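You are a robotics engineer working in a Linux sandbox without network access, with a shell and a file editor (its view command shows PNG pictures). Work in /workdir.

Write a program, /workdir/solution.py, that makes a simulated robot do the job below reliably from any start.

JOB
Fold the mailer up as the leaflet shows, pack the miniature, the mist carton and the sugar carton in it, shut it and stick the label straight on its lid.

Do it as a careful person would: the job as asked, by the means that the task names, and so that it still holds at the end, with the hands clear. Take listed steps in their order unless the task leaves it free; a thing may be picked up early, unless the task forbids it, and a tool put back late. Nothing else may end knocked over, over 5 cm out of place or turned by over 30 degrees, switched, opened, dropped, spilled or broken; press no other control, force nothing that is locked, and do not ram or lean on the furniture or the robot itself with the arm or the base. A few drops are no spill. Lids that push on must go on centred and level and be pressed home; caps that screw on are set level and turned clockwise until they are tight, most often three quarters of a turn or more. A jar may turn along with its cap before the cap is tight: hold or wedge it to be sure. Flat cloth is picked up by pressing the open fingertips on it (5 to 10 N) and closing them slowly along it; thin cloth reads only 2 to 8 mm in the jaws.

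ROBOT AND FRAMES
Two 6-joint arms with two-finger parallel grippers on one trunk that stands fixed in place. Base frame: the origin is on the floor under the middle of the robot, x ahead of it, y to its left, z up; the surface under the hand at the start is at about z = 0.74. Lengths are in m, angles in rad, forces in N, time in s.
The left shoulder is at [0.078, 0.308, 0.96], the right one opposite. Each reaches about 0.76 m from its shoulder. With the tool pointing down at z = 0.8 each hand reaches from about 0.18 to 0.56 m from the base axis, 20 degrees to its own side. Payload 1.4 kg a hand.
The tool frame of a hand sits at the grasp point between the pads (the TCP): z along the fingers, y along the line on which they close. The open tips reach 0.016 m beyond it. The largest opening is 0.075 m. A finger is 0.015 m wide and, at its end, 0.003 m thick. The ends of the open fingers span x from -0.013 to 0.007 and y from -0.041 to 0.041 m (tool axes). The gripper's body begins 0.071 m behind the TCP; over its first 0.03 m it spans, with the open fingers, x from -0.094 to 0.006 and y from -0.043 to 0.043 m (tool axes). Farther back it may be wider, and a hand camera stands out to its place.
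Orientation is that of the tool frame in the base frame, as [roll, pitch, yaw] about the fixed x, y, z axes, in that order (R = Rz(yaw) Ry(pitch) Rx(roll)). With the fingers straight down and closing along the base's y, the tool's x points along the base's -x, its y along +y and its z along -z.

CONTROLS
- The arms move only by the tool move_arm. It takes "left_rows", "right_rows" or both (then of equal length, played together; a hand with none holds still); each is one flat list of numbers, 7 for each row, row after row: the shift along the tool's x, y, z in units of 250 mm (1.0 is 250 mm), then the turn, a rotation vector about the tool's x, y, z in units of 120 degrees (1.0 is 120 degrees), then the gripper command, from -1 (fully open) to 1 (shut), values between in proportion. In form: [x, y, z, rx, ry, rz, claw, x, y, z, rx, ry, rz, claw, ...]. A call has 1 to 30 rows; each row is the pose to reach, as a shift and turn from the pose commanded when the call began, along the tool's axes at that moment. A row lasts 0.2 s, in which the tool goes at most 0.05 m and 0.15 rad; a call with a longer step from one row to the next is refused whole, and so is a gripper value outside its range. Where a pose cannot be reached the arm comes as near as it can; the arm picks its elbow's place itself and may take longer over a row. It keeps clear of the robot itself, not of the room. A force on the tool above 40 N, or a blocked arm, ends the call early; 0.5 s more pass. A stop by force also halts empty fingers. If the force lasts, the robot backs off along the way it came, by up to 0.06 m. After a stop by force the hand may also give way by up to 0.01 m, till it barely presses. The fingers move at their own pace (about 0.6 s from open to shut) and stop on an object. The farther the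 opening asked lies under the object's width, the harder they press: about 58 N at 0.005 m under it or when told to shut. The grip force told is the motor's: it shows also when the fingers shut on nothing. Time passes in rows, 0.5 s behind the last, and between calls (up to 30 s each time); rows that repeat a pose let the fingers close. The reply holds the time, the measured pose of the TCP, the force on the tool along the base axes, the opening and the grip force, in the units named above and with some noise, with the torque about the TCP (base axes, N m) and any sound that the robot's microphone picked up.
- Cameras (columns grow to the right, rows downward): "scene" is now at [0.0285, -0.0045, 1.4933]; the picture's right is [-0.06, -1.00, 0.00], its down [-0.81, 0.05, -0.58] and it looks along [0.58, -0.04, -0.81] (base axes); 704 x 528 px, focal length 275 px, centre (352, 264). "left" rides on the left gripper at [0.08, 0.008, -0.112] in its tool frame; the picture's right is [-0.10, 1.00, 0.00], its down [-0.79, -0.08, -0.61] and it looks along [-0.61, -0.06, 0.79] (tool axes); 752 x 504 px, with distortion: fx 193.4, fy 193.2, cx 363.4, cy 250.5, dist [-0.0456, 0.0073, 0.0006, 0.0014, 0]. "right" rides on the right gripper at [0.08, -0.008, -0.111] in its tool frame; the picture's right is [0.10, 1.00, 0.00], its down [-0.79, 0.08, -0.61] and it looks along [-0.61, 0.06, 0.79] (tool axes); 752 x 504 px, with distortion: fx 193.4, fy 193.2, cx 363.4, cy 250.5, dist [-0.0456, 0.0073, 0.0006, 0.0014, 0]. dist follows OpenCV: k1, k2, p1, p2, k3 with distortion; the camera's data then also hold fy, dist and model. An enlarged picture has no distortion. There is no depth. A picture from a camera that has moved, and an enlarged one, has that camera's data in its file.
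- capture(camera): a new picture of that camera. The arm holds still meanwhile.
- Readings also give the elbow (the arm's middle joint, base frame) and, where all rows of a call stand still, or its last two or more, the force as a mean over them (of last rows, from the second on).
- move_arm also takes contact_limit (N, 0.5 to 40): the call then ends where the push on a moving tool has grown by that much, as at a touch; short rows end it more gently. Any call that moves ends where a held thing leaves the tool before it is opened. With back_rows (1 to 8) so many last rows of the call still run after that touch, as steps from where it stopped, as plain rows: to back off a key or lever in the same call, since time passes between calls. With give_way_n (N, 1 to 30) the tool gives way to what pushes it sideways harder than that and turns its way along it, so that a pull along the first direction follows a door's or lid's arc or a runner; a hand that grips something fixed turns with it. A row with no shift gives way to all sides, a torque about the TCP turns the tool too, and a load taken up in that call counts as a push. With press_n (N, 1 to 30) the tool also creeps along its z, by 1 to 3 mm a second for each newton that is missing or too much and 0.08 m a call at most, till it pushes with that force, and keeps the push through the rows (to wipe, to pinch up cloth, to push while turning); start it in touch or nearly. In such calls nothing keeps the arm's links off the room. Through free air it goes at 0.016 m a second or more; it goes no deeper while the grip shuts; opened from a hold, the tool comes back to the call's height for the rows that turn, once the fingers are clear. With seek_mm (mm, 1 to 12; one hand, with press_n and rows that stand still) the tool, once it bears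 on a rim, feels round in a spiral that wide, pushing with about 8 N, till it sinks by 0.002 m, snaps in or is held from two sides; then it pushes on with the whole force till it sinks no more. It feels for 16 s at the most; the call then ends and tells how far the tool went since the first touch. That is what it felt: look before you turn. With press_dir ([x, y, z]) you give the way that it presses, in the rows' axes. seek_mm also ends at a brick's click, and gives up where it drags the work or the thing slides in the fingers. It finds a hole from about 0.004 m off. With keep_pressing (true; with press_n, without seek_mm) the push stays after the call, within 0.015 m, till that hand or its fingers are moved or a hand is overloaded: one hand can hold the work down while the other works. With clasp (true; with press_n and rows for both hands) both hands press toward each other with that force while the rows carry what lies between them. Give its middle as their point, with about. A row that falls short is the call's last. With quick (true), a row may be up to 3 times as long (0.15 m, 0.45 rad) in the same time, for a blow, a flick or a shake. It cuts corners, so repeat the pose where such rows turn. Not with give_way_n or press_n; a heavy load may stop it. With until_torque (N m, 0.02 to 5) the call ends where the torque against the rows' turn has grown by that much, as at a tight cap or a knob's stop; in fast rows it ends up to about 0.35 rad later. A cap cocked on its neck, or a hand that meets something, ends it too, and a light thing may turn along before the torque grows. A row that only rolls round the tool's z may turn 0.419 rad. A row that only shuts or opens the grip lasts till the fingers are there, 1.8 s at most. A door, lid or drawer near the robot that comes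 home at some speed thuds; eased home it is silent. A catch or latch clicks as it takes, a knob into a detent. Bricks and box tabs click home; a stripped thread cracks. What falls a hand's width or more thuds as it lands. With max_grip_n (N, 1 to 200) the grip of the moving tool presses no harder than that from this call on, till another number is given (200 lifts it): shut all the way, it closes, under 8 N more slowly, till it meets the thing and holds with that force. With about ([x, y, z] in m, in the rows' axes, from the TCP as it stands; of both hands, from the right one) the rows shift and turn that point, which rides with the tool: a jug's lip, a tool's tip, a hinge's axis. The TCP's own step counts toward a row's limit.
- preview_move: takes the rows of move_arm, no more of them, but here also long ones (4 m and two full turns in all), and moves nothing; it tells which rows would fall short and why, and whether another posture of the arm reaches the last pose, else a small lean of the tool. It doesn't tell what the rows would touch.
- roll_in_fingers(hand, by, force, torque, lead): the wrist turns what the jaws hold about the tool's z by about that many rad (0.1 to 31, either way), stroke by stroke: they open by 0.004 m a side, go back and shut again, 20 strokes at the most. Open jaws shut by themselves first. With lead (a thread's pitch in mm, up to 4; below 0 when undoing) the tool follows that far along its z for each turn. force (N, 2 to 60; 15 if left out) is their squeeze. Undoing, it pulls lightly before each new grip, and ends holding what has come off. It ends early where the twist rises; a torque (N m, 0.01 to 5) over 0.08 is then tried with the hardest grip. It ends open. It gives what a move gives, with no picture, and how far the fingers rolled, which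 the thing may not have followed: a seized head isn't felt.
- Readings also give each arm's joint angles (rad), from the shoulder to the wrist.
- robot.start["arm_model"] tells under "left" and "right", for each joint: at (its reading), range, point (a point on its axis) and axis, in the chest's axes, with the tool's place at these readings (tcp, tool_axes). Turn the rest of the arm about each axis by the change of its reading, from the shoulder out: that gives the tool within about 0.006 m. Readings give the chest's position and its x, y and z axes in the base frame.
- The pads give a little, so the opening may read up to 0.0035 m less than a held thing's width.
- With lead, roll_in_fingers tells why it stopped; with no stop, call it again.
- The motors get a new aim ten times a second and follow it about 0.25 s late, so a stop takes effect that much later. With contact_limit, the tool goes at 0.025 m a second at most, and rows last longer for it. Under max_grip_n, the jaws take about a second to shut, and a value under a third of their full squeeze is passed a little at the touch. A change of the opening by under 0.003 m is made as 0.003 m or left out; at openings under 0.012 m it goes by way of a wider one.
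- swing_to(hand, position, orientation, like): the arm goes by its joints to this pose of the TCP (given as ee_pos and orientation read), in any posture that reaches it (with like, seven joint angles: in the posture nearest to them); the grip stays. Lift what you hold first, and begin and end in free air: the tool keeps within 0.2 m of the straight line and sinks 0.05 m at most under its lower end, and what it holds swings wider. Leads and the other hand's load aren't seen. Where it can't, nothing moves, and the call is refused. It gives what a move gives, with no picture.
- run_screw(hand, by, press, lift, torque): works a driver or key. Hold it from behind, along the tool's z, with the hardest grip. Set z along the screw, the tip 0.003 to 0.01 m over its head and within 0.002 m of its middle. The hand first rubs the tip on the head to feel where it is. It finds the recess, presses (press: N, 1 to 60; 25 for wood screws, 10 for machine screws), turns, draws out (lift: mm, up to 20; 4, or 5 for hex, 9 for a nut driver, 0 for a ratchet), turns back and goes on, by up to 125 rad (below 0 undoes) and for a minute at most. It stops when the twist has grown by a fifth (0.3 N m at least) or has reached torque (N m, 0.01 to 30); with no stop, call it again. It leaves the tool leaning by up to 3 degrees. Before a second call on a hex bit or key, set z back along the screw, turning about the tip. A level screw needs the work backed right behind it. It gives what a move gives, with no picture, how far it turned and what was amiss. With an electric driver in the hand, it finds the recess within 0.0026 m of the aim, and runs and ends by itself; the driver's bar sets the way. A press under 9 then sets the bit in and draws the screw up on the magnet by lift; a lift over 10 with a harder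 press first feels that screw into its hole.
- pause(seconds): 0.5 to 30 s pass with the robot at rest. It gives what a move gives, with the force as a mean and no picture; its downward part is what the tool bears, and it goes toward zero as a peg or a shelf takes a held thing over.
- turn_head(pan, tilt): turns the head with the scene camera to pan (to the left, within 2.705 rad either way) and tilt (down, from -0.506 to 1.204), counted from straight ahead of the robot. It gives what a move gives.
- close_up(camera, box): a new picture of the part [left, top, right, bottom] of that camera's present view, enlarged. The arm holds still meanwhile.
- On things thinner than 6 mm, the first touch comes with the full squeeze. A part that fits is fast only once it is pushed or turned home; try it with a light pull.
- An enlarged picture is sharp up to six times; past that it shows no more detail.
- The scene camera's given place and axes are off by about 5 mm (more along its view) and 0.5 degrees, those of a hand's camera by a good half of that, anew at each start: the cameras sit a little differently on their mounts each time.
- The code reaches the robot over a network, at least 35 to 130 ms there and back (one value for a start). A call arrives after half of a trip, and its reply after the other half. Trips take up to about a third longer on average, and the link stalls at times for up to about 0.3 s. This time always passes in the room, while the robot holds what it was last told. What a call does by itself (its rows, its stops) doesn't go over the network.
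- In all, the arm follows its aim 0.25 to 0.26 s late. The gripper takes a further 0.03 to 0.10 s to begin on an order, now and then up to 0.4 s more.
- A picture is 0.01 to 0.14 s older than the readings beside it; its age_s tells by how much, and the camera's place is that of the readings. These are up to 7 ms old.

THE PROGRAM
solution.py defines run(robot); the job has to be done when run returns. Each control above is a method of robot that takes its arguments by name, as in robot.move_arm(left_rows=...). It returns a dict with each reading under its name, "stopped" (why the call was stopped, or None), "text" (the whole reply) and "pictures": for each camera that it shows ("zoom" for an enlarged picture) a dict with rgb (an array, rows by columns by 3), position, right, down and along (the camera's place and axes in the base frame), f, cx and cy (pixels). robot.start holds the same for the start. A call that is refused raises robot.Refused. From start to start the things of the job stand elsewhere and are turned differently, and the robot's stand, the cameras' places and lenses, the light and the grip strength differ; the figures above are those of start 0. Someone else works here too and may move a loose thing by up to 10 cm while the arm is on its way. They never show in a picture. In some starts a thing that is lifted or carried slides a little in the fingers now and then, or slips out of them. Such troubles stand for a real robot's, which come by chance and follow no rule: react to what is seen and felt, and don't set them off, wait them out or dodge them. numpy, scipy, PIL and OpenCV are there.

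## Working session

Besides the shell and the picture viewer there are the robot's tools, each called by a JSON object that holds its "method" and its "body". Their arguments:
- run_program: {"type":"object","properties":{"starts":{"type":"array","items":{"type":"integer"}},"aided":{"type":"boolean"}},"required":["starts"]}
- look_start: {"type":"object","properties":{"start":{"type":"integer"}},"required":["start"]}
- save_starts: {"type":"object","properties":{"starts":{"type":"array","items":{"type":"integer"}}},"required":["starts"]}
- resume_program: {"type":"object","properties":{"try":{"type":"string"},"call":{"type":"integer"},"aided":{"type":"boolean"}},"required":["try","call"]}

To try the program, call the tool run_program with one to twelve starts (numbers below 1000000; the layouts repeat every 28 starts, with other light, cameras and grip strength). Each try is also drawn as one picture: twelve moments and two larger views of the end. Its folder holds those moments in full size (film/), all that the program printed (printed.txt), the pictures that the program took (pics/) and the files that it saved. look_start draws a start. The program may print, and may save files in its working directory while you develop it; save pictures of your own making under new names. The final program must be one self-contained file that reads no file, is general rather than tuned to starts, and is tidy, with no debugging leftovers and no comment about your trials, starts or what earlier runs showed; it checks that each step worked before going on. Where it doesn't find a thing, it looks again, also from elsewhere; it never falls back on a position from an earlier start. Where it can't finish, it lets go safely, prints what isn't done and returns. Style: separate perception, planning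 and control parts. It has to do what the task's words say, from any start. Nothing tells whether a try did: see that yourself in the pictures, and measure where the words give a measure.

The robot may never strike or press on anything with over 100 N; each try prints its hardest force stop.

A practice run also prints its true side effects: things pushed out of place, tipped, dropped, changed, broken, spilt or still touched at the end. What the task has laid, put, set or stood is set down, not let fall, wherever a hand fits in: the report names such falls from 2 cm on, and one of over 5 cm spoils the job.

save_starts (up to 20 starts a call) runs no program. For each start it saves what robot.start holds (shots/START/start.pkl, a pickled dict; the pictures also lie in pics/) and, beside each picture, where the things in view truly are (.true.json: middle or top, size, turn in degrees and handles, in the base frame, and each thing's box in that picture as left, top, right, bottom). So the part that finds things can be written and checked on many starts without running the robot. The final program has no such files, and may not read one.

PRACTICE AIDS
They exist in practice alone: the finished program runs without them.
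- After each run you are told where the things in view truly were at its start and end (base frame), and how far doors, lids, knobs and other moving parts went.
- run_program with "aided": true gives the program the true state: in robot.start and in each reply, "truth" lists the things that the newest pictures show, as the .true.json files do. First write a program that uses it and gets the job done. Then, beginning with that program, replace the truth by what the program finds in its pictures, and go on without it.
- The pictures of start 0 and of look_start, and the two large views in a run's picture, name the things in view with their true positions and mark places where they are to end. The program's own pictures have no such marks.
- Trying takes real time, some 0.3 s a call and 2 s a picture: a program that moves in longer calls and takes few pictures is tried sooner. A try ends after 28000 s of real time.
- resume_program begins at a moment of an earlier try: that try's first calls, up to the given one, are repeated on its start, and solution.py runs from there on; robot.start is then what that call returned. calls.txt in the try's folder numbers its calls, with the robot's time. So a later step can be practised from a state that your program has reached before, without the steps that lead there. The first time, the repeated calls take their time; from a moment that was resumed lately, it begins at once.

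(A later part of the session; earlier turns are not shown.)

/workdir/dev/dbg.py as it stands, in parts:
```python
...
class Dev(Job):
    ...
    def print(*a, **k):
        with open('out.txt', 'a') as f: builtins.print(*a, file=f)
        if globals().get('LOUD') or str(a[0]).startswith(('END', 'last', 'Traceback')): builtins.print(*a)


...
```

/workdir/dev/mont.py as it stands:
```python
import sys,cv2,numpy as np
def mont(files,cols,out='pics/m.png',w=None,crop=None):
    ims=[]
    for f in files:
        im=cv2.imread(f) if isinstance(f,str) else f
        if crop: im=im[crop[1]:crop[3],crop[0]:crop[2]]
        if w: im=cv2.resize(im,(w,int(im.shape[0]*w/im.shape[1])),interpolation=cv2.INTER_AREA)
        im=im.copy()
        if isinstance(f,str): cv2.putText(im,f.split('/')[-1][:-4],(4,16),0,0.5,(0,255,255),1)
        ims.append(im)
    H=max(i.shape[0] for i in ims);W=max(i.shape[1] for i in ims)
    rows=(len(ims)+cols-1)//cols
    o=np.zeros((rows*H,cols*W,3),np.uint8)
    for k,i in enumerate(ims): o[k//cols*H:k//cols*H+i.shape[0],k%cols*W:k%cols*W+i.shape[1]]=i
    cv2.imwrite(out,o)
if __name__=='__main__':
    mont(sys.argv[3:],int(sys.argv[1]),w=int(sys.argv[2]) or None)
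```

```bash
cd /workdir && ls src dev && wc -l src/* && diff -r src dev/src_102
```

```text
dev:
all.py
alldry.sh
base.py
chk.py
clicks.py
close1.py
dbg.py
dry.py
e1.py
e10.py
e11.py
e12.py
e13.py
e14.py
e2.py
e3.py
e4.py
e5.py
e6.py
e7.py
e8.py
e9.py
ed.py
f1.py
f2.py
f3.py
f4.py
f5.py
f6.py
f7.py
final.py
g1.py
g2.py
g3.py
g4.py
g5.py
geom.py
h1.py
h2.py
h3.py
h4.py
h5.py
k1.py
k2.py
k3.py
k4.py
k5.py
k6.py
kin.py
light.py
lp.py
m1.py
mc.py
mc.sh
mcs.sh
mk.sh
mont.py
n1.py
n2.py
o.sh
off.py
p13.py
plans.py
pt.py
scan.py
see.py
show.sh
sol_096.py
sol_102.py
spheres.pkl
src_096
src_098
src_102

src:
00_head.py
05_model.py
10_see.py
12_things.py
14_mailer.py
20_poses.py
22_plan.py
30_rig.py
32_hand.py
40_fold.py
42_cartons.py
60_job.py
   239 src/00_head.py
   167 src/05_model.py
   153 src/10_see.py
   105 src/12_things.py
   133 src/14_mailer.py
   221 src/20_poses.py
   288 src/22_plan.py
   229 src/30_rig.py
   149 src/32_hand.py
   366 src/40_fold.py
   178 src/42_cartons.py
   363 src/60_job.py
  2591 total
diff -r src/20_poses.py dev/src_102/20_poses.py
181,183c181,183
<     place = on('flap', (10, 245, -1.5 - clear), back=90, lid=lid, flap=flap)
<     normal = np.interp(flap, (50, 100, 115), (0.5, 3.5, 5.5))
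<     along = (np.interp(lid, (-20, 20), (0, 150)) - normal * (42 + 90 * cos(flap))) / (90 * sin(flap))
---
>     place = on('flap', (10, 248, -1.5 - clear), back=90, lid=lid, flap=flap)
>     normal = np.interp(flap, (50, 100, 115), (0.5, 3.3, 5.5))
>     along = (np.interp(lid, (-20, 20), (0, 150)) - normal * (45 + 90 * cos(flap))) / (90 * sin(flap))
diff -r src/40_fold.py dev/src_102/40_fold.py
300c300
<     """Fold the flap in, bring it down behind the front wall with the jaws astride it and the lid, and press the lid home."""
---
>     """Push the flap in while the lid comes down, so that it goes behind the front wall; then press the lid home."""
307,309c307,309
<     way = [over_flap(max(lid, a), b) for a, b in ((lid, flap), (0, 68), (15, 80), (25, 95), (28, 106)) if b >= flap]
<     way += [over_flap(a, 115, width=52) for a in np.linspace(np.clip(lid, 30, 40), 62, 5)]
<     hand.follow(way, 4)
---
>     way = [(max(lid, a), b) for a, b in ((lid, flap), (0, 68), (15, 80), (25, 95), (28, 106)) if b >= flap]
>     way += [(a, 115) for a in np.linspace(np.clip(lid, 30, 40), 62, 5)]
>     hand.follow([over_flap(a, b) for a, b in way], 4)
313c313
<     hand.go(on_lid(63, 22, 54, 5, 2.5), speed=0.04)
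---
>     hand.go(over_flap(62, 115, width=52), on_lid(63, 22, 54, 5, 2.5), speed=0.04)
diff -r src/60_job.py dev/src_102/60_job.py
52c52
<         job.observe(['lid'], lid=15, flap=65, wingL=100, wingR=100)
---
>         job.observe(['lid', 'flap'], lid=0, flap=65, wingL=100, wingR=100)
309,311c309
<         """Bring the mailer to a place that suits the next step, with no carton in the way. A half shut one offers no hold."""
<         if self.box.stands_open and self.box.angles['lid'] > 5 and self.box.angles['flap'] > 30:
<             return
---
>         """Bring the mailer to a place that suits the next step, with no carton in the way."""
```

```bash
cd /workdir && cat src/60_job.py
```

```text
# ----------------------------------------------------------------------------------------------
# The job
# ----------------------------------------------------------------------------------------------

class Step:
    """A part of the job: its motions, the crease angles (least, usual, most) that it has to leave, and the creases it locks square."""

    def __init__(self, name, motions, folds, locks=()):
        self.name, self.motions, self.folds, self.locks = name, motions, folds, dict.fromkeys(locks, 90)
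        self.usual = {**self.locks, **{panel: usual for panel, (_, usual, _) in folds.items()}}

    def do(self, job):
        self.motions(*job.hands)
        job.box = job.box.folded(**self.usual)

    def done(self, job):
        job.observe(self.folds)
        done = job.recognised and all(least <= job.box.angles[panel] <= most for panel, (least, _, most) in self.folds.items())
        if done:
            job.box = job.box.folded(**self.locks)
        return done


class Packing(Step):
    def __init__(self, carton):
        super().__init__('packing the ' + carton, lambda left, right: [lay_in(left, CARTONS[carton], lean, 3) for lean in (0, 38)], {})
        self.carton = carton

    def do(self, job):
        cargo = take_carton(job, self.carton)
        lay_in(job.hands[0], cargo.size, cargo.lean, 3 + sum(1000 * CARTONS[other][2] for other in job.packed))
        job.laid = self.carton

    def done(self, job):
        """Glare can hide a carton's colour, so one that was laid in also counts if it is nowhere on the table."""
        if lies_in(job.observe(), job.box, self.carton) or (job.laid == self.carton and not job.seek(self.carton)):
            job.packed.append(self.carton)
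            job.cartons.pop(self.carton, None)
        job.laid = None
        job.stand_back()
        return self.carton in job.packed


class Shutting(Step):
    def done(self, job):
        expected = job.box
        if lid_is_down(job.observe(**self.usual), job.box):
            return True
        job.box = expected
        job.observe(['lid'], lid=15, flap=65, wingL=100, wingR=100)
        return False


class Labelling(Step):
    def do(self, job):
        """A label that was laid but is not on the lid has stuck to a finger, and is laid again."""
        if not job.held and job.laid != 'label':
            take_label(job)
        job.held['right'] = Block(Frame(vec(0, 0, TIP)), mm(66, 4, LABEL_OUT))
        self.motions(*job.hands)
        job.laid = 'label'

    def done(self, job):
        offset = label_offset(job.observe(), job.box.frame @ Frame(mm(0, 0, 69)))
        job.note(f'label {offset and (offset.p.round(4), offset.yaw)}')
        return offset is not None and abs(offset.yaw) < 10


def by_right(motions):
    return lambda left, right: motions(right, left)


EAR, SQUARE = (72, 92, 112), (75, 90, 105)
STEPS = [
    Step('the left back ear', fold_back_ear, {'back earL': EAR}),
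    Step('the front wall', fold_front_wall, {'front': (70, 86, 105), 'front earL': (-30, 18, 140)}),
    Step('the left front ear', fold_front_ear, {'front earL': EAR}),
    Step('the right back ear', by_right(fold_back_ear), {'back earR': EAR}),
    Step('the right front ear', by_right(fold_front_ear), {'front earR': EAR}),
    Step('the back and left walls', fold_first_side, {'outerL': SQUARE, 'lid': (-60, -25, 20)},
         ['front', 'back', 'front earL', 'back earL', 'topL', 'innerL']),
    Step('the right wall', by_right(fold_second_side), {'outerR': SQUARE}, ['front earR', 'back earR', 'topR', 'innerR']),
    *map(Packing, CARTONS),
    Step('the left wing', fold_wing, {'wingL': (85, 100, 125)}),
    Step('the right wing', by_right(fold_wing), {'wingR': (85, 100, 125)}),
    Step('the tuck flap', by_right(fold_flap), {'flap': (38, 55, 110)}),
    Shutting('shutting the lid', by_right(shut_lid), {}, ['lid', 'flap', 'wingL', 'wingR']),
    Labelling('the label', by_right(lay_label), {})]

HEAD_POSES = [(0., 1.1), (-0.25, 1.05), (0.2, 0.95)]   # pan and tilt
# From where a hand's camera looks at the blank: place (ahead, outward, up), lean to the side, lean ahead, roll.
STATIONS = [((0, 80, 160), 0, 0, 0), ((30, 60, 130), 10, 0, -70), ((40, 130, 120), 40, 10, -20), ((-40, 140, 110), 45, 30, 50),
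            ((-40, 30, 130), 5, 30, 0), ((-20, -20, 130), 20, 10, 70), ((20, -30, 130), 0, 5, 100), ((-20, 110, 120), -15, -10, 40),
            ((-50, 90, 110), 0, 0, -80)]
# From where it searches the table: ahead, outward (m), lean ahead.
LOOKOUTS = [(0.33, 0.4, 10), (0.42, 0.25, 25), (0.32, 0.17, 0), (0.42, 0.05, 25)]


class Job:
    """What is known of the things on the table, and the way through the steps."""

    def __init__(self, robot):
        self.rig = Rig(robot)
        self.hands = [Hand(self, hand) for hand in HANDS]
        self.box = self.table = self.label = self.tint = self.laid = None
        self.recognised = False
        self.tilt = self.skew = 0.
        self.cartons, self.held, self.packed = {}, {}, []
        self.undone = [step.name for step in STEPS]

    @property
    def models(self):
        return {hand: arm.model for hand, arm in self.rig.arms.items()}

    def obstacles(self, hand, without=None, carrying=True, mailer=None):
        points = (mailer or [self.box.points]) + [carton.points for name, carton in self.cartons.items() if name != without]
        other = np.vstack(self.rig.arms[HANDS[hand == 'left']].parts)
        cargo = self.held[hand].points if carrying and hand in self.held else np.zeros((0, 3))
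        return Obstacles(self.models[hand], self.table, np.vstack(points), other, cargo)

    def look(self, point, size):
        view = self.rig.look(point, size)
        view.balance(self.tint)
        return view

    def evidence(self, size):
        arms = [part for arm in self.rig.arms.values() for part in arm.parts]
        return Evidence(self.look(self.box.frame(mm(0, 50, 40)), size), self.table, arms)

    def observe(self, doubts=(), **expected):
        """Look where the mailer is and how it is folded, farther round if it is not as expected; gives the picture."""
        self.box = self.box.folded(**expected)
        for again in (True, True, False):
            evidence = self.evidence(0.46)
            seen = see_mailer(evidence, self.box, doubts)
            mismatch = evidence.mismatch(seen)
            if again and mismatch > 0.1:
                self.box = search_mailer(self.evidence(0.8), self.box)
            elif again and np.linalg.norm(seen.frame.p - self.box.frame.p) > 0.025:
                self.box = Mailer(seen.frame, self.box.angles)
            else:
                self.box, self.recognised = seen, mismatch < 0.15
                return evidence.view

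    def back_angle(self):
        """How far the back wall is up, told by the lid on it, which is either straight or bent back."""
        evidence, known = self.evidence(0.46), {'front': 90, 'flap': 0, 'lid': -25 if self.box.angles['lid'] < -12 else 0}
        seen = max((fit_mailer(evidence, self.box.folded(back=angle, **known), ['back'], 16) for angle in (0, 40, 90)), key=evidence.score)
        self.note(f"back {seen.angles['back']:.0f}")
        if abs(seen.angles['back'] - self.box.angles['back']) > 8:
            self.box = seen
        return seen.angles['back']

    def lies_flat(self, panel):
        """Whether the picture clearly shows a panel lying that should stand upright."""
        evidence = self.evidence(0.46)
        return evidence.score(self.box.folded(**{panel: 0})) > evidence.score(self.box.folded(**{panel: 85})) + 1000

    def label_offset(self, expected):
        """How the held label lies in the frame, counted from the mailer's, where it should be."""
        offset = label_offset(self.look(self.box.frame(expected.p), 0.25), self.box.frame @ expected)
        self.note(f'held label {offset and (offset.p.round(4), offset.yaw)}')
        if offset is None and find_label(self.look(self.label.p, 0.22)):
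            self.held.clear()
            raise Trouble('the label has stayed on its feeder')
        return offset

    def overlook(self, pan, tilt):
        """Turn the head that way and find the blank, the label and the table; gives whether they are in sight."""
        rig = self.rig
        rig.turn_head(pan, tilt)
        blank, score = search_blank(rig.look())
        if score < 0.3:
            return False
        view = rig.look(blank(mm(0, 60, 0)), 0.46)
        blank = fit_blank(view, blank)[0]
        rig.eye_error = fit_camera(view, view.frame, blank, (3, 2), spread=(.005, .01))[0] @ view.frame.inverse()
        self.box = Mailer(blank)
        view = rig.look(vec(0.45, 0, TABLE), 1.05)
        self.tint = table_tint(view)
        view.balance(self.tint)
        if not self.seek_label():
            return False
        self.table = find_table(view, blank, feeder_under(self.label))
        return True

    def survey(self):
        """Find the things of the job, and fit the arms to what their cameras see."""
        self.rig.move(0.2, **{hand: [parked(model)] for hand, model in self.models.items()})
        if not any(self.overlook(pan, tilt) for pan, tilt in HEAD_POSES):
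            raise Trouble('the blank or the label is not in sight')
        self.observe()
        for hand in self.hands:
            self.calibrate(hand.within(Frame()))
        for name in CARTONS:
            self.locate(name)
            self.stand_back()
        self.tilt, self.skew = max(product((40, 33, 26), (22, 11, 0)), key=lambda way: min(
            0.5, *(ease(self.models['right'], aim, self.label, None) for aim in label_stroke(*way))))

    def calibrate(self, hand):
        arm, s, blank = hand.arm, SIDE[hand.name], self.box.frame
        middle = vec(np.clip(blank.p[0], 0.35, 0.40), s * np.clip(s * blank.p[1], -0.04, 0.10), TABLE)
        sights = []
        for place, side, ahead, roll in STATIONS:
            aim = Aim(Frame(middle + mm(*place) * [1, s, 1], rx(-s * side) @ ry(-ahead) @ rz(-s * roll) @ DOWN), OPEN)
            if self.obstacles(hand.name).clearance(aim) < 0.02:
                continue
            hand.reach(aim)
            view, mount = self.rig.hand_view(hand.name)
            edges = sight_blank(view, blank, len(sights) < 2)
            if edges:
                sights.append((arm.true_q, mount, edges))
                arm.refit(sights)
        hand.park()
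        self.note(f'calibrated {hand.name} {[round(float(np.median(np.abs(e.misfit(arm.model.camera(q, m))))), 1) for q, m, e in sights]}')
        if len(sights) < 4:
            raise Trouble(f'the {hand.name} camera does not see the blank')

    def look_from(self, hand):
        view = self.rig.hand_view(hand)[0]
        view.balance(table_tint(view))
        return view

    def search(self, spots, hand):
        """Pictures of these spots (middle, size) from the head; then, against glare, of the table from a hand."""
        for middle, size in spots:
            yield self.look(middle, size)
        for x, y, ahead in LOOKOUTS if self.table else ():
            aim = Aim(Frame([x, y * SIDE[hand], TABLE + 0.17], ry(-ahead) @ DOWN), OPEN)
            if self.obstacles(hand).clearance(aim) > 0.02:
                Hand(self, hand, Frame()).reach(aim)
                yield self.look_from(hand)

    def seek(self, name):
        """A carton on the table, where it was last seen or else anywhere; or None."""
        def allowed(point):
            in_box = self.box.stands_open and Block(self.box.frame, mm(186, 110, 68)).distance(point) < 0
            return self.table.inside(point) > 0 and self.table.clearance(point) > 0 and not in_box

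        last = [(self.cartons[name].frame.p, 0.26)] if name in self.cartons else []
        for view in self.search(last + [(vec(0.45, y, TABLE), 0.55) for y in (0.28, 0.4, 0., -0.3)], 'left'):
            carton = find_carton(view, name, allowed)
            if carton and view.shows(view.project(carton.corners)).all():
                return carton
        return None

    def locate(self, name):
        carton = self.seek(name)
        if carton is None:
            raise Trouble(f'the {name} is not in sight')
        self.cartons[name] = carton
        return carton

    def seek_label(self):
        """Find the label on its feeder; gives whether it is there."""
        for view in self.search([(vec(0.45, 0, TABLE), 1.05), (vec(0.4, -0.35, TABLE), 0.55), (vec(0.4, 0.35, TABLE), 0.55)], 'right'):
            label = find_label(view)
            if label:
                self.label = find_label(self.look(label.p, 0.22)) or label
                return True
        return False

    def locate_from_hand(self, name, hand):
        return find_carton(self.look_from(hand), name, lambda point: np.linalg.norm(point - self.cartons[name].frame.p) < 0.15)

    def stand_back(self):
        """Park the hands; the left one waits for the right if that bars its way."""
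        with suppress(Trouble):
            self.hands[0].park()
        for hand in self.hands[::-1]:
            hand.park()

    def let_go(self):
        """Take both hands off the mailer, and put back a carton that is in the jaws."""
        self.rig.brace, cargo = None, self.held.get('left')
        if cargo and self.hands[0].holds(1000 * cargo.size[1]):
            put_down(self, cargo.source.frame)
        self.held.pop('left', None)
        self.rig.move(0.06, **{name: [arm.aim.eased] for name, arm in self.rig.arms.items()})
        for hand in (hand.within(Frame()) for hand in self.hands if hand.name not in self.held):
            obstacles = self.obstacles(hand.name)
            loose = hand.aim.opened(1000 * min(OPEN, max(hand.aim.width, hand.arm.width + 0.014)))
            if obstacles.clearance(loose) < 0.015:
                hand.go(loose, speed=0.06, max_grip_n=200)
                hand.go(*obstacles.raised(loose, unit(UP - loose.frame.R[:, 2]), loose.tips[2] - TABLE + 0.05), speed=0.06)
        self.observe()
        self.stand_back()

    def clear_cartons(self, places, demands):
        """Put aside the cartons that are in the way or could not be taken beside the open mailer; gives one that no hand gets at."""
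        path = slide_path(self.box, places[0], self.table)
        now = np.vstack([*path(Mailer(Frame(), self.box.angles).points[::2]), places[0](demands[0].footprint)])
        later = np.vstack([now, *(place(step.footprint) for place, step in zip(places, demands))])
        open_mailer = [place(step.shape.points) for place, step in zip(places, demands) if step.fetches]
        barred = None
        for name in sorted(self.cartons, key=lambda name: np.linalg.norm(self.cartons[name].frame.p - shoulder('left'))):
            carton = self.cartons[name]
            if carton.distance(now).min() < 0.015 or not choose_grasp(self.obstacles('left', name, mailer=open_mailer), carton):
                if within_reach({hand: self.obstacles(hand, name) for hand in HANDS}, carton):
                    put_aside(self, name, (later, now), open_mailer)
                else:
                    barred = carton
        return barred

    def make_room(self, demands, reluctance):
        """Bring the mailer to a place that suits the next step, with no carton in the way. A half shut one offers no hold."""
        if self.box.stands_open and self.box.angles['lid'] > 5 and self.box.angles['flap'] > 30:
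            return
        for moves in range(12):
            places = plan_places(self.box.frame, demands, reluctance + 0.5 * moves)
            self.note('places ' + ' '.join(f'{p.p[0]*1000:.0f},{p.p[1]*1000:.0f},{p.yaw:.0f}:{d.cost(Frame([p.p],[p.R]))[0]:.1f}' for p, d in zip(places, demands)) if len(demands) == len(STEPS) and moves == 0 else None)
            stays = np.allclose(places[0].p, self.box.frame.p) and np.allclose(places[0].R, self.box.frame.R)
            try:
                barred = self.clear_cartons(places, demands)
                if stays and not barred:
                    return
                self.note(barred and f'barred {barred.frame.p}')
                (move_by_wall if self.box.stands_open else slide)(self, place_apart(demands[0], barred) if barred else places[0])
                self.stand_back()
                self.observe()
            except Trouble as trouble:
                print(f'making room: {trouble}')
                self.let_go()
        raise Trouble('the mailer cannot be brought to its place')

    def work(self):
        shapes = [Mailer(Frame())]
        for step in STEPS:
            shapes.append(shapes[-1].folded(**step.usual))
        demands = [Rehearsal(self, step, shape).demands for step, shape in zip(STEPS, shapes)]
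        for k, step in enumerate(STEPS):
            if k < self.first: continue  # DEV
            for attempt in range(ATTEMPTS):
                self.begin(k)  # DEV
                try:
                    self.make_room(demands[k:], 0.3 if attempt else 1.)
                    step.do(self)
                    self.stand_back()
                except Trouble as trouble:
                    print(f'{step.name}: {trouble}')
                    self.let_go()
                if step.done(self):
                    self.undone.remove(step.name)
                    break
                if not self.recognised:
                    raise Trouble(f'the mailer is out of shape at the step "{step.name}"')
            else:
                raise Trouble(f'the step "{step.name}" does not succeed')


def run(robot):
    job = Job(robot)
    try:
        job.survey()
        job.work()
    except (Trouble, robot.Refused) as trouble:
        if job.table:
            with suppress(Trouble, robot.Refused):
                job.let_go()
        print(f'The job is not finished: {trouble}. Not done: {", ".join(job.undone)}.')
```

```bash
cd /workdir && cat src/12_things.py src/14_mailer.py
```

```text
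def table_tint(view):
    """The colour that most of the table has in this picture."""
    pixels = view.project(lattice((0.3, -0.5, TABLE), (0.7, 0.5, TABLE), 0.008))
    column, row = pixels[view.shows(pixels)].astype(int).T
    red, yellow, light = (image[row, column] for image in (view.red, view.yellow, view.light))
    usable = (light > 70) & ~view.glaring[row, column] & (yellow > 0.05)
    colours = np.c_[red, yellow][usable][::4]
    near = np.abs(colours[:, None] - colours).max(2) < 0.025
    crowded = near.sum(1) > 0.3 * near.sum(1).max()
    least_brown = colours.sum(1) < colours[crowded].sum(1).min() + 0.11
    return np.median(colours[crowded & least_brown], 0)


def colour_mask(view, name):
    if name == 'label':
        white = view.light * ((view.yellow < -0.06) & (view.red < 0.03))
        return white > np.maximum(95, 0.75 * cv2.dilate(white, np.ones((121, 121))))
    if name == 'mist carton':
        return (view.red < -0.15) & (view.yellow > -0.08) & (view.light > 35)
    reddish = (view.red - np.minimum(view.yellow, 0.22) > 0.09) & (view.red > 0.12) & (view.light > 25)
    blue = np.exp(-0.16 - view.yellow)
    hue = (1 - blue) / np.maximum(np.exp(0.07 + view.red) - blue, 1e-3)
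    return reddish & ((hue < 0.2) == (name == 'sugar carton'))


def fit_block(view, outline, size, base):
    """The block of that size, standing at that height, whose outline in the picture is most like this one."""
    outline = np.float32(outline)
    area = cv2.contourArea(outline)

    def mismatch(x):
        hull = cv2.convexHull(np.float32(view.project(Block(Frame([*x[:2] / 1000, base], rz(x[2])), size).corners)))
        common = cv2.intersectConvexConvex(hull, outline)[0]
        return 1 - common / (area + cv2.contourArea(hull) - common)

    middle, sides, turn = cv2.minAreaRect(np.float32(1000 * view.cast(outline, base + size[2] / 2)[:, :2]))
    start = vec(*middle, turn + 90 * (sides[0] < sides[1]) - 90 * (size[0] < size[1]))
    fit = minimize(mismatch, start, method='Nelder-Mead',
                   options={'initial_simplex': start + np.r_[np.zeros((1, 3)), 4 * np.eye(3)], 'xatol': 0.1, 'fatol': 1e-3})
    return 1 - fit.fun, Block(Frame([*fit.x[:2] / 1000, base], rz(fit.x[2])), size)


def patch_outlines(view, name, base):
    """Outlines round the patches of a thing's colour; also round two near ones, which glare may have parted."""
    mask = colour_mask(view, name).astype(np.uint8)
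    mask = cv2.morphologyEx(cv2.morphologyEx(mask, cv2.MORPH_OPEN, np.ones((3, 3))), cv2.MORPH_CLOSE, np.ones((5, 5)))
    hulls = [cv2.convexHull(contour)[:, 0] for contour in cv2.findContours(mask, cv2.RETR_EXTERNAL, cv2.CHAIN_APPROX_SIMPLE)[0]]
    hulls = sorted(hulls, key=cv2.contourArea)[-12:]
    middles = [view.cast(hull, base).mean(0) for hull in hulls]
    return hulls + [cv2.convexHull(np.vstack([hulls[i], hulls[k]]))[:, 0] for i in range(len(hulls)) for k in range(i)
                    if np.linalg.norm(middles[i] - middles[k]) < 0.1]


def find_block(view, name, sizes, base, allowed):
    """The best match for a thing, resting in one of these ways, among the patches of its colour; or None."""
    best = (0.72, None)
    for outline in patch_outlines(view, name, base):
        ground = view.cast(outline, base)
        if 0.4 < cv2.contourArea(np.float32(ground[:, :2])) / (sizes[0][0] * sizes[0][1]) < 4 and allowed(ground.mean(0)):
            for k, size in enumerate(sizes):
                match, block = fit_block(view, outline, size, base)
                best = max(best, (match - 0.05 * (k > 0), block), key=lambda pair: pair[0])
    return best[1]


def find_carton(view, name, allowed):
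    length, width, height = CARTONS[name]
    return find_block(view, name, [(length, width, height), (length, height, width)], TABLE, allowed)


def find_label(view):
    """The label's frame on its feeder, y toward the end that lies on it; or None."""
    def light(points):
        return np.median(view.sample(view.light, view.project(points)))

    def on_dark(middle):
        return min(light(middle + mm(45 * cos(a), 45 * sin(a), 0)[None]) for a in range(0, 360, 45)) < 0.62 * light(middle[None])

    def grey_share(frame):
        return np.mean(view.yellow[view.covered(feeder_under(frame).corners)] < -0.08)

    block = find_block(view, 'label', [LABEL], TABLE + FEEDER[2], on_dark)
    if block is None:
        return None
    frame = max((block.frame, block.frame @ Frame(R=rz(180))), key=grey_share)
    return frame if light(frame(lattice(mm(-45, 45, 0), mm(45, 100, 0), 0.01))) < 0.7 * light(frame.p[None]) else None


def find_table(view, blank, feeder):
    """How far the bare table reaches round the blank."""
    bare = (view.light > 60) & (view.yellow < 0.06) & (view.red < 0.04)
    bare &= np.where(view.glaring, view.yellow > -0.1, (view.yellow > -0.06) & (view.red > -0.04))
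    on_it = view.covered(feeder.corners, *(Mailer(blank).outline(name) for name in PANELS))
    bare |= cv2.dilate(on_it.astype(np.uint8), np.ones((9, 9))) > 0
    xs = np.arange(0.1, 1.0, 0.005)
    bare, seen = view.rectified(bare.astype(np.uint8), Frame([0, 0, TABLE]), xs, Table.ACROSS)
    patches = cv2.connectedComponents(cv2.morphologyEx(bare & seen, cv2.MORPH_OPEN, np.ones((3, 3))))[1]
    top = binary_fill_holes(patches == patches[np.searchsorted(Table.ACROSS, blank.p[1]), np.searchsorted(xs, blank.p[0])])
    columns = top[:, xs < 0.5].sum(1) > 15
    front = np.median(xs[top[columns].argmax(1)])
    behind = xs > 0.45
    far = grey_closing(xs[behind][np.argmin(np.c_[top[:, behind][:, :-1], np.zeros(len(top))], 1)], 25)
    return Table(front, Table.ACROSS[columns].max(), far, feeder)


def cut_edges(name):
    """Points on a panel's edges that are no creases, and the outward normals there."""
    points, normals = along_outline(PANELS[name][3][:, :2], 0.003)
    points[:, 2] = CARD / 2
    normals *= np.sign(np.sum((points - points.mean(0)) * normals))
    cut = np.ones(len(points), bool)
    for other, (parent, crease, way, _) in list(PANELS.items())[1:]:
        if name in (other, parent):
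            cut &= np.abs((points - crease) @ way) > 0.001
    return points[cut], normals[cut]


CUT_EDGES = {name: cut_edges(name) for name in PANELS}
SLABS = {name: np.vstack([panel[3] + side * CARD / 2 * UP for side in (-1, 1)]) for name, panel in PANELS.items()}
BORDERS = {name: ConvexHull(panel[3][:, :2]).equations for name, panel in PANELS.items()}


def unhidden(box, points, eye):
    """Which points no panel hides from the eye."""
    free = np.ones(len(points), bool)
    for name, border in BORDERS.items():
        back = Frame(-CARD / 2 * UP) @ box.place(name).inverse()
        near, far = back(points), back(eye)
        through = near + (far - near) * (near[:, 2] / (near[:, 2] - far[2] + 1e-12))[:, None]
        free &= (near[:, 2] * np.sign(far[2]) > -0.001) | ((through[:, :2] @ border[:, :2].T + border[:, 2]).max(1) > 0)
    return free


class Evidence:
    """What a picture tells of the mailer: its colour against the table's, and the rough lines of its cut edges."""

    def __init__(self, view, table, arms):
        def grown(mask, size):
            return cv2.dilate(np.float32(mask), np.ones((size, size)))

        brown = view.red + view.yellow
        card = np.clip((brown - np.clip(0.55 * grown(brown, 7), 0.11, 0.19)) / 0.05, -1, 1)
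        foreign = (brown < -0.07) | (brown > 0.7) | (np.abs(view.red - view.yellow) > 0.15) | ((view.light < 55) & (brown < 0.18))
        foreign = cv2.morphologyEx(np.uint8(foreign), cv2.MORPH_OPEN, np.ones((5, 5)))
        clear = grown(foreign, 7) + grown(view.covered(*arms), 9) == 0
        ground = view.cast(np.dstack(np.meshgrid(*(np.arange(2, n, 4) for n in view.size))), TABLE)
        top = (np.minimum(table.inside(ground) - 0.004, table.clearance(ground) + 0.01) > 0).reshape(-1, len(range(2, card.shape[1], 4)))
        top = cv2.resize(np.uint8(top), card.shape[::-1], interpolation=cv2.INTER_NEAREST)
        disc = cv2.getStructuringElement(cv2.MORPH_ELLIPSE, (7, 7))
        rough = np.log(cv2.morphologyEx(view.light, cv2.MORPH_CLOSE, disc) / cv2.morphologyEx(view.light, cv2.MORPH_OPEN, disc))
        self.view, self.card = view, np.float32(np.minimum(card, top) * clear)
        self.lines = cv2.GaussianBlur(np.clip(rough / 0.25 - 0.25, 0, 1.2) * clear * grown(card > 0, 3), (0, 0), 1.2)

    def cover(self, box):
        return self.view.covered(*(box.place(name)(slab) for name, slab in SLABS.items()))

    def edges(self, box):
        return np.vstack([box.place(name)(points) for name, (points, _) in CUT_EDGES.items()])

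    def shown(self, box):
        """How well the camera sees each point of the cut edges."""
        points = self.edges(box)
        normals = np.vstack([normals @ box.place(name).R.T for name, (_, normals) in CUT_EDGES.items()])
        rays = self.view.frame.p - points
        return np.maximum(np.sum(rays * normals, 1) / np.linalg.norm(rays, axis=1), 0) * unhidden(box, points, self.view.frame.p)

    def score(self, box, shown=None):
        lines = self.view.sample(self.lines, self.view.project(self.edges(box)))
        return self.card[self.cover(box)].sum() + 30 * lines @ (self.shown(box) if shown is None else shown)

    def mismatch(self, box):
        """The share of the evidence that speaks against the mailer being like this."""
        sign = np.where(self.cover(box), -1, 1)
        return np.sum(sign * self.card > 0.5) / max(np.sum(self.card > 0.5), 1)


def fit_mailer(evidence, box, creases, coarsest):
    """Shift and turn the mailer and fold these creases, by ever smaller steps, till it agrees best with the picture."""
    def varied(x):
        return Mailer(box.frame @ Frame(mm(*x[:2], 0), rz(x[2])), {**box.angles, **{c: box.angles[c] + a for c, a in zip(creases, x[3:])}})

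    def score(x):
        return evidence.score(varied(x), shown) - 3 * np.abs(x[3:]).sum()

    x = np.zeros(3 + len(creases))
    for size in coarsest / 2. ** np.arange(np.log2(coarsest) + 2):
        moves = list(np.diag([size, size, size / 3] + [size] * len(creases))[:3 if size > 4 else None])
        shown = evidence.shown(varied(x))
        best, idle = score(x), 0
        for move in cycle(moves + [-move for move in moves]):
            trial = score(x + move)
            x, best, idle = (x + move, trial, 0) if trial > best else (x, best, idle + 1)
            if idle == 2 * len(moves):
                break
    return varied(x)


def search_mailer(evidence, box):
    """The mailer's place, if it has been moved a long way."""
    shifts = range(-120, 121, 40)
    guesses = [Mailer(box.frame @ Frame(mm(x, y, 0), rz(turn)), box.angles) for x, y, turn in product(shifts, shifts, range(-48, 49, 16))]
    guesses.sort(key=lambda guess: -evidence.card[evidence.cover(guess)].sum())
    return max((fit_mailer(evidence, guess, [], 16) for guess in [box] + guesses[:4]), key=evidence.score)


def see_mailer(evidence, box, doubts):
    """The mailer as the picture shows it, starting from what is expected. The creases in doubt may be at any angle."""
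    def scanned(guess):
        for _ in range(min(len(doubts), 2)):
            for crease in doubts:
                angles = range(-45, 70, 3) if crease == 'lid' else range(-6, 130, 3)
                guess = max((guess.folded(**{crease: angle}) for angle in [guess.angles[crease], *angles]), key=evidence.score)
            guess = fit_mailer(evidence, guess, sorted({*guess.loose, *doubts}), 8)
        return guess

    fit = fit_mailer(evidence, box, box.loose, 32)
    return max(scanned(fit), scanned(box), key=evidence.score) if doubts else fit


def lid_is_down(view, box):
    """Whether the mailer's top is plain card all over."""
    light = view.sample(view.light, view.project(box.frame(lattice(mm(-70, -34, 69), mm(70, 36, 69), 0.002))))
    return np.mean(np.abs(np.log(light / np.median(light))) > 0.22) < 0.01


def lies_in(view, box, name):
    """Whether a carton's colour shows inside the open mailer."""
    patches = cv2.morphologyEx(np.uint8(colour_mask(view, name)), cv2.MORPH_OPEN, np.ones((5, 5)))
    return patches[view.covered(Block(box.frame, mm(170, 88, 68)).corners)].mean() > 0.045


def label_offset(view, expected):
    """How the label lies in the frame where it is expected; None if it is not there."""
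    view.frame = expected.inverse() @ view.frame
    block = find_block(view, 'label', [LABEL], 0., lambda middle: np.linalg.norm(middle) < 0.04)
    return block and Frame(block.frame.p, rz(wrap(block.frame.yaw, 180)))
```

```bash
cd /workdir && ls runs | grep 102; cat runs/102_start20/printed.txt; cat runs/102_start25/printed.txt; cat runs/102_start343/printed.txt; ls runs/102_start20/pics | wc -l;  ls runs/102_start20/pics | tail -30; cat dev/off.py; cat dev/see.py
```

```text
102_start20
102_start21
102_start22
102_start23
102_start24
102_start25
102_start26
102_start27
102_start338
102_start343
102_start351
102_start355
shutting the lid: the flap does not go in
the back and left walls: the right hand cannot reach [ 0.485 -0.066  0.815]
the front wall: a move was stopped (stopped in row 2 (right hand): the force on the tool passed its limit at 40 N (the readings are from after the stop); the commanded pose is now the measured one)
278
840_zoom.json
840_zoom.png
843_zoom.json
843_zoom.png
848_zoom.json
848_zoom.png
873_zoom.json
873_zoom.png
878_zoom.json
878_zoom.png
883_zoom.json
883_zoom.png
904_zoom.json
904_zoom.png
907_zoom.json
907_zoom.png
912_zoom.json
912_zoom.png
933_zoom.json
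933_zoom.png
936_zoom.json
936_zoom.png
941_zoom.json
941_zoom.png
950_zoom.json
950_zoom.png
953_zoom.json
953_zoom.png
968_zoom.json
968_zoom.png
import sys,os,glob,json,time
for f in sorted(glob.glob('/workdir/src/*.py'))+['/workdir/dev/dbg.py']: exec(compile(open(f).read(),f,'exec'))
sys.path.insert(0,'/workdir/dev')
from mont import mont
def lastrun(): return sorted(glob.glob('/workdir/runs/*'))[-1]
def bgr(v): return cv2.cvtColor(v.rgb,cv2.COLOR_RGB2BGR)
def loadview(png):
    j=json.load(open(png[:-4]+'.json')); j['rgb']=cv2.cvtColor(cv2.imread(png),cv2.COLOR_BGR2RGB); return View(j)
def truth(i):
    T={}
    for c in ['scene','right','left']:
        for t in json.load(open(f'/workdir/shots/{i}/pics/000_{c}.true.json'))['things']: T[t['name']]=t
    return T
def dots(im,uv,col=(0,0,255),r=1):
    for u in np.atleast_2d(uv):
        if np.abs(u).max()<3000: cv2.circle(im,tuple(np.round(u*8).astype(int)),r*8,col,-1,cv2.LINE_AA,3)
def survey(s):
    D=pickle.load(open(f'/workdir/runs/062_start{s}/survey.pkl','rb')); D['v']={k:View(p) for k,p in D['pics'].items()}
    E=Frame(*D['eye'])
    for k,v in D['v'].items():
        if v.dist is None: v.frame=E@v.frame
    D['B']=Frame(*D['blank']); return D
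SV=(0,4,6,11,13,15,16)
def unpack_view(d): return View({**d,'rgb':cv2.imdecode(np.frombuffer(d['png'],np.uint8),1)})
def log(run): return pickle.load(open(glob.glob(f'/workdir/runs/{run}*/log.pkl')[0],'rb'))
class Still:
    Refused=Exception
    def __init__(s,start): s.start=start
def job(run,n):
    st=pickle.load(open(glob.glob(f'/workdir/runs/{run}/state{n}.pkl')[0],'rb')); j=Dev(Still(st['reply']))
    j.rig.__dict__.update(thaw(st['rig'])); j.__dict__.update(thaw(st['job'])); j.hands=[Hand(j,h) for h in HANDS]; j.L,j.R=j.hands; return j
def log(run): return [e for f in sorted(glob.glob(f'/workdir/runs/{run}/log*.pkl')) for e in pickle.load(open(f,'rb'))]
# usage: see.py run n1 n2 ... [crop=x0,y0,x1,y1] [scale=s]  -> pics/m.png of logged shots
exec(open('/workdir/dev/off.py').read())
opt=dict(a.split('=') for a in sys.argv[1:] if '=' in a); args=[a for a in sys.argv[1:] if '=' not in a]
ims=[]
for a in args:
    if '_' in a: Lg=log(a); continue
    e=min(Lg,key=lambda e:abs(e['n']-int(a))); im=bgr(unpack_view(e['view']))
    if 'crop' in opt: x0,y0,x1,y1=map(int,opt['crop'].split(',')); im=im[y0:y1,x0:x1]
    s=float(opt.get('scale',1)); im=cv2.resize(im,None,fx=s,fy=s,interpolation=cv2.INTER_AREA if s<1 else cv2.INTER_CUBIC)
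    cv2.putText(im,f"{e['n']} {e['tag']}",(4,14),0,0.5,(0,0,255),1,cv2.LINE_AA); ims.append(im)
c=int(opt.get('cols',2)); ims=[cv2.resize(i,ims[0].shape[1::-1]) for i in ims]
while len(ims)%c and len(ims)>c: ims.append(0*ims[0])
os.makedirs('/workdir/pics',exist_ok=True); cv2.imwrite('/workdir/pics/m.png',np.vstack([np.hstack(ims[i:i+c]) for i in range(0,len(ims),c)])); print(ims[0].shape)
```

```bash
cd /workdir && python3 - <<'E'
import glob,cv2,numpy as np,os
fs=sorted(glob.glob('runs/102_start20/pics/*_zoom.png'),key=lambda f:int(os.path.basename(f).split('_')[0]))
print([os.path.basename(f).split('_')[0] for f in fs])
sel=[fs[1],fs[len(fs)//2],fs[-8],fs[-1]]
ims=[cv2.resize(cv2.imread(f),(640,480)) for f in sel]
cv2.imwrite('pics/m.png',np.vstack([np.hstack(ims[:2]),np.hstack(ims[2:])]))
E
```

```text
['005', '006', '007', '008', '009', '079', '080', '081', '082', '118', '159', '162', '186', '187', '193', '196', '218', '219', '224', '228', '246', '250', '321', '325', '418', '421', '445', '448', '451', '467', '472', '544', '547', '569', '572', '577', '578', '608', '617', '628', '629', '632', '664', '667', '672', '682', '685', '700', '703', '737', '738', '775', '776', '806', '807', '840', '843', '848', '873', '878', '883', '904', '907', '912', '933', '936', '941', '950', '953', '968', '1020', '1021', '1022', '1023', '1024', '1029', '1030', '1031', '1032', '1033', '1034', '1035', '1036', '1037', '1038', '1041', '1042', '1043', '1044', '1045', '1060', '1061', '1062', '1063', '1064', '1110', '1111', '1112', '1113', '1114', '1115', '1116', '1135', '1136', '1137', '1139', '1140', '1141', '1174', '1175', '1176', '1177', '1178']
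```

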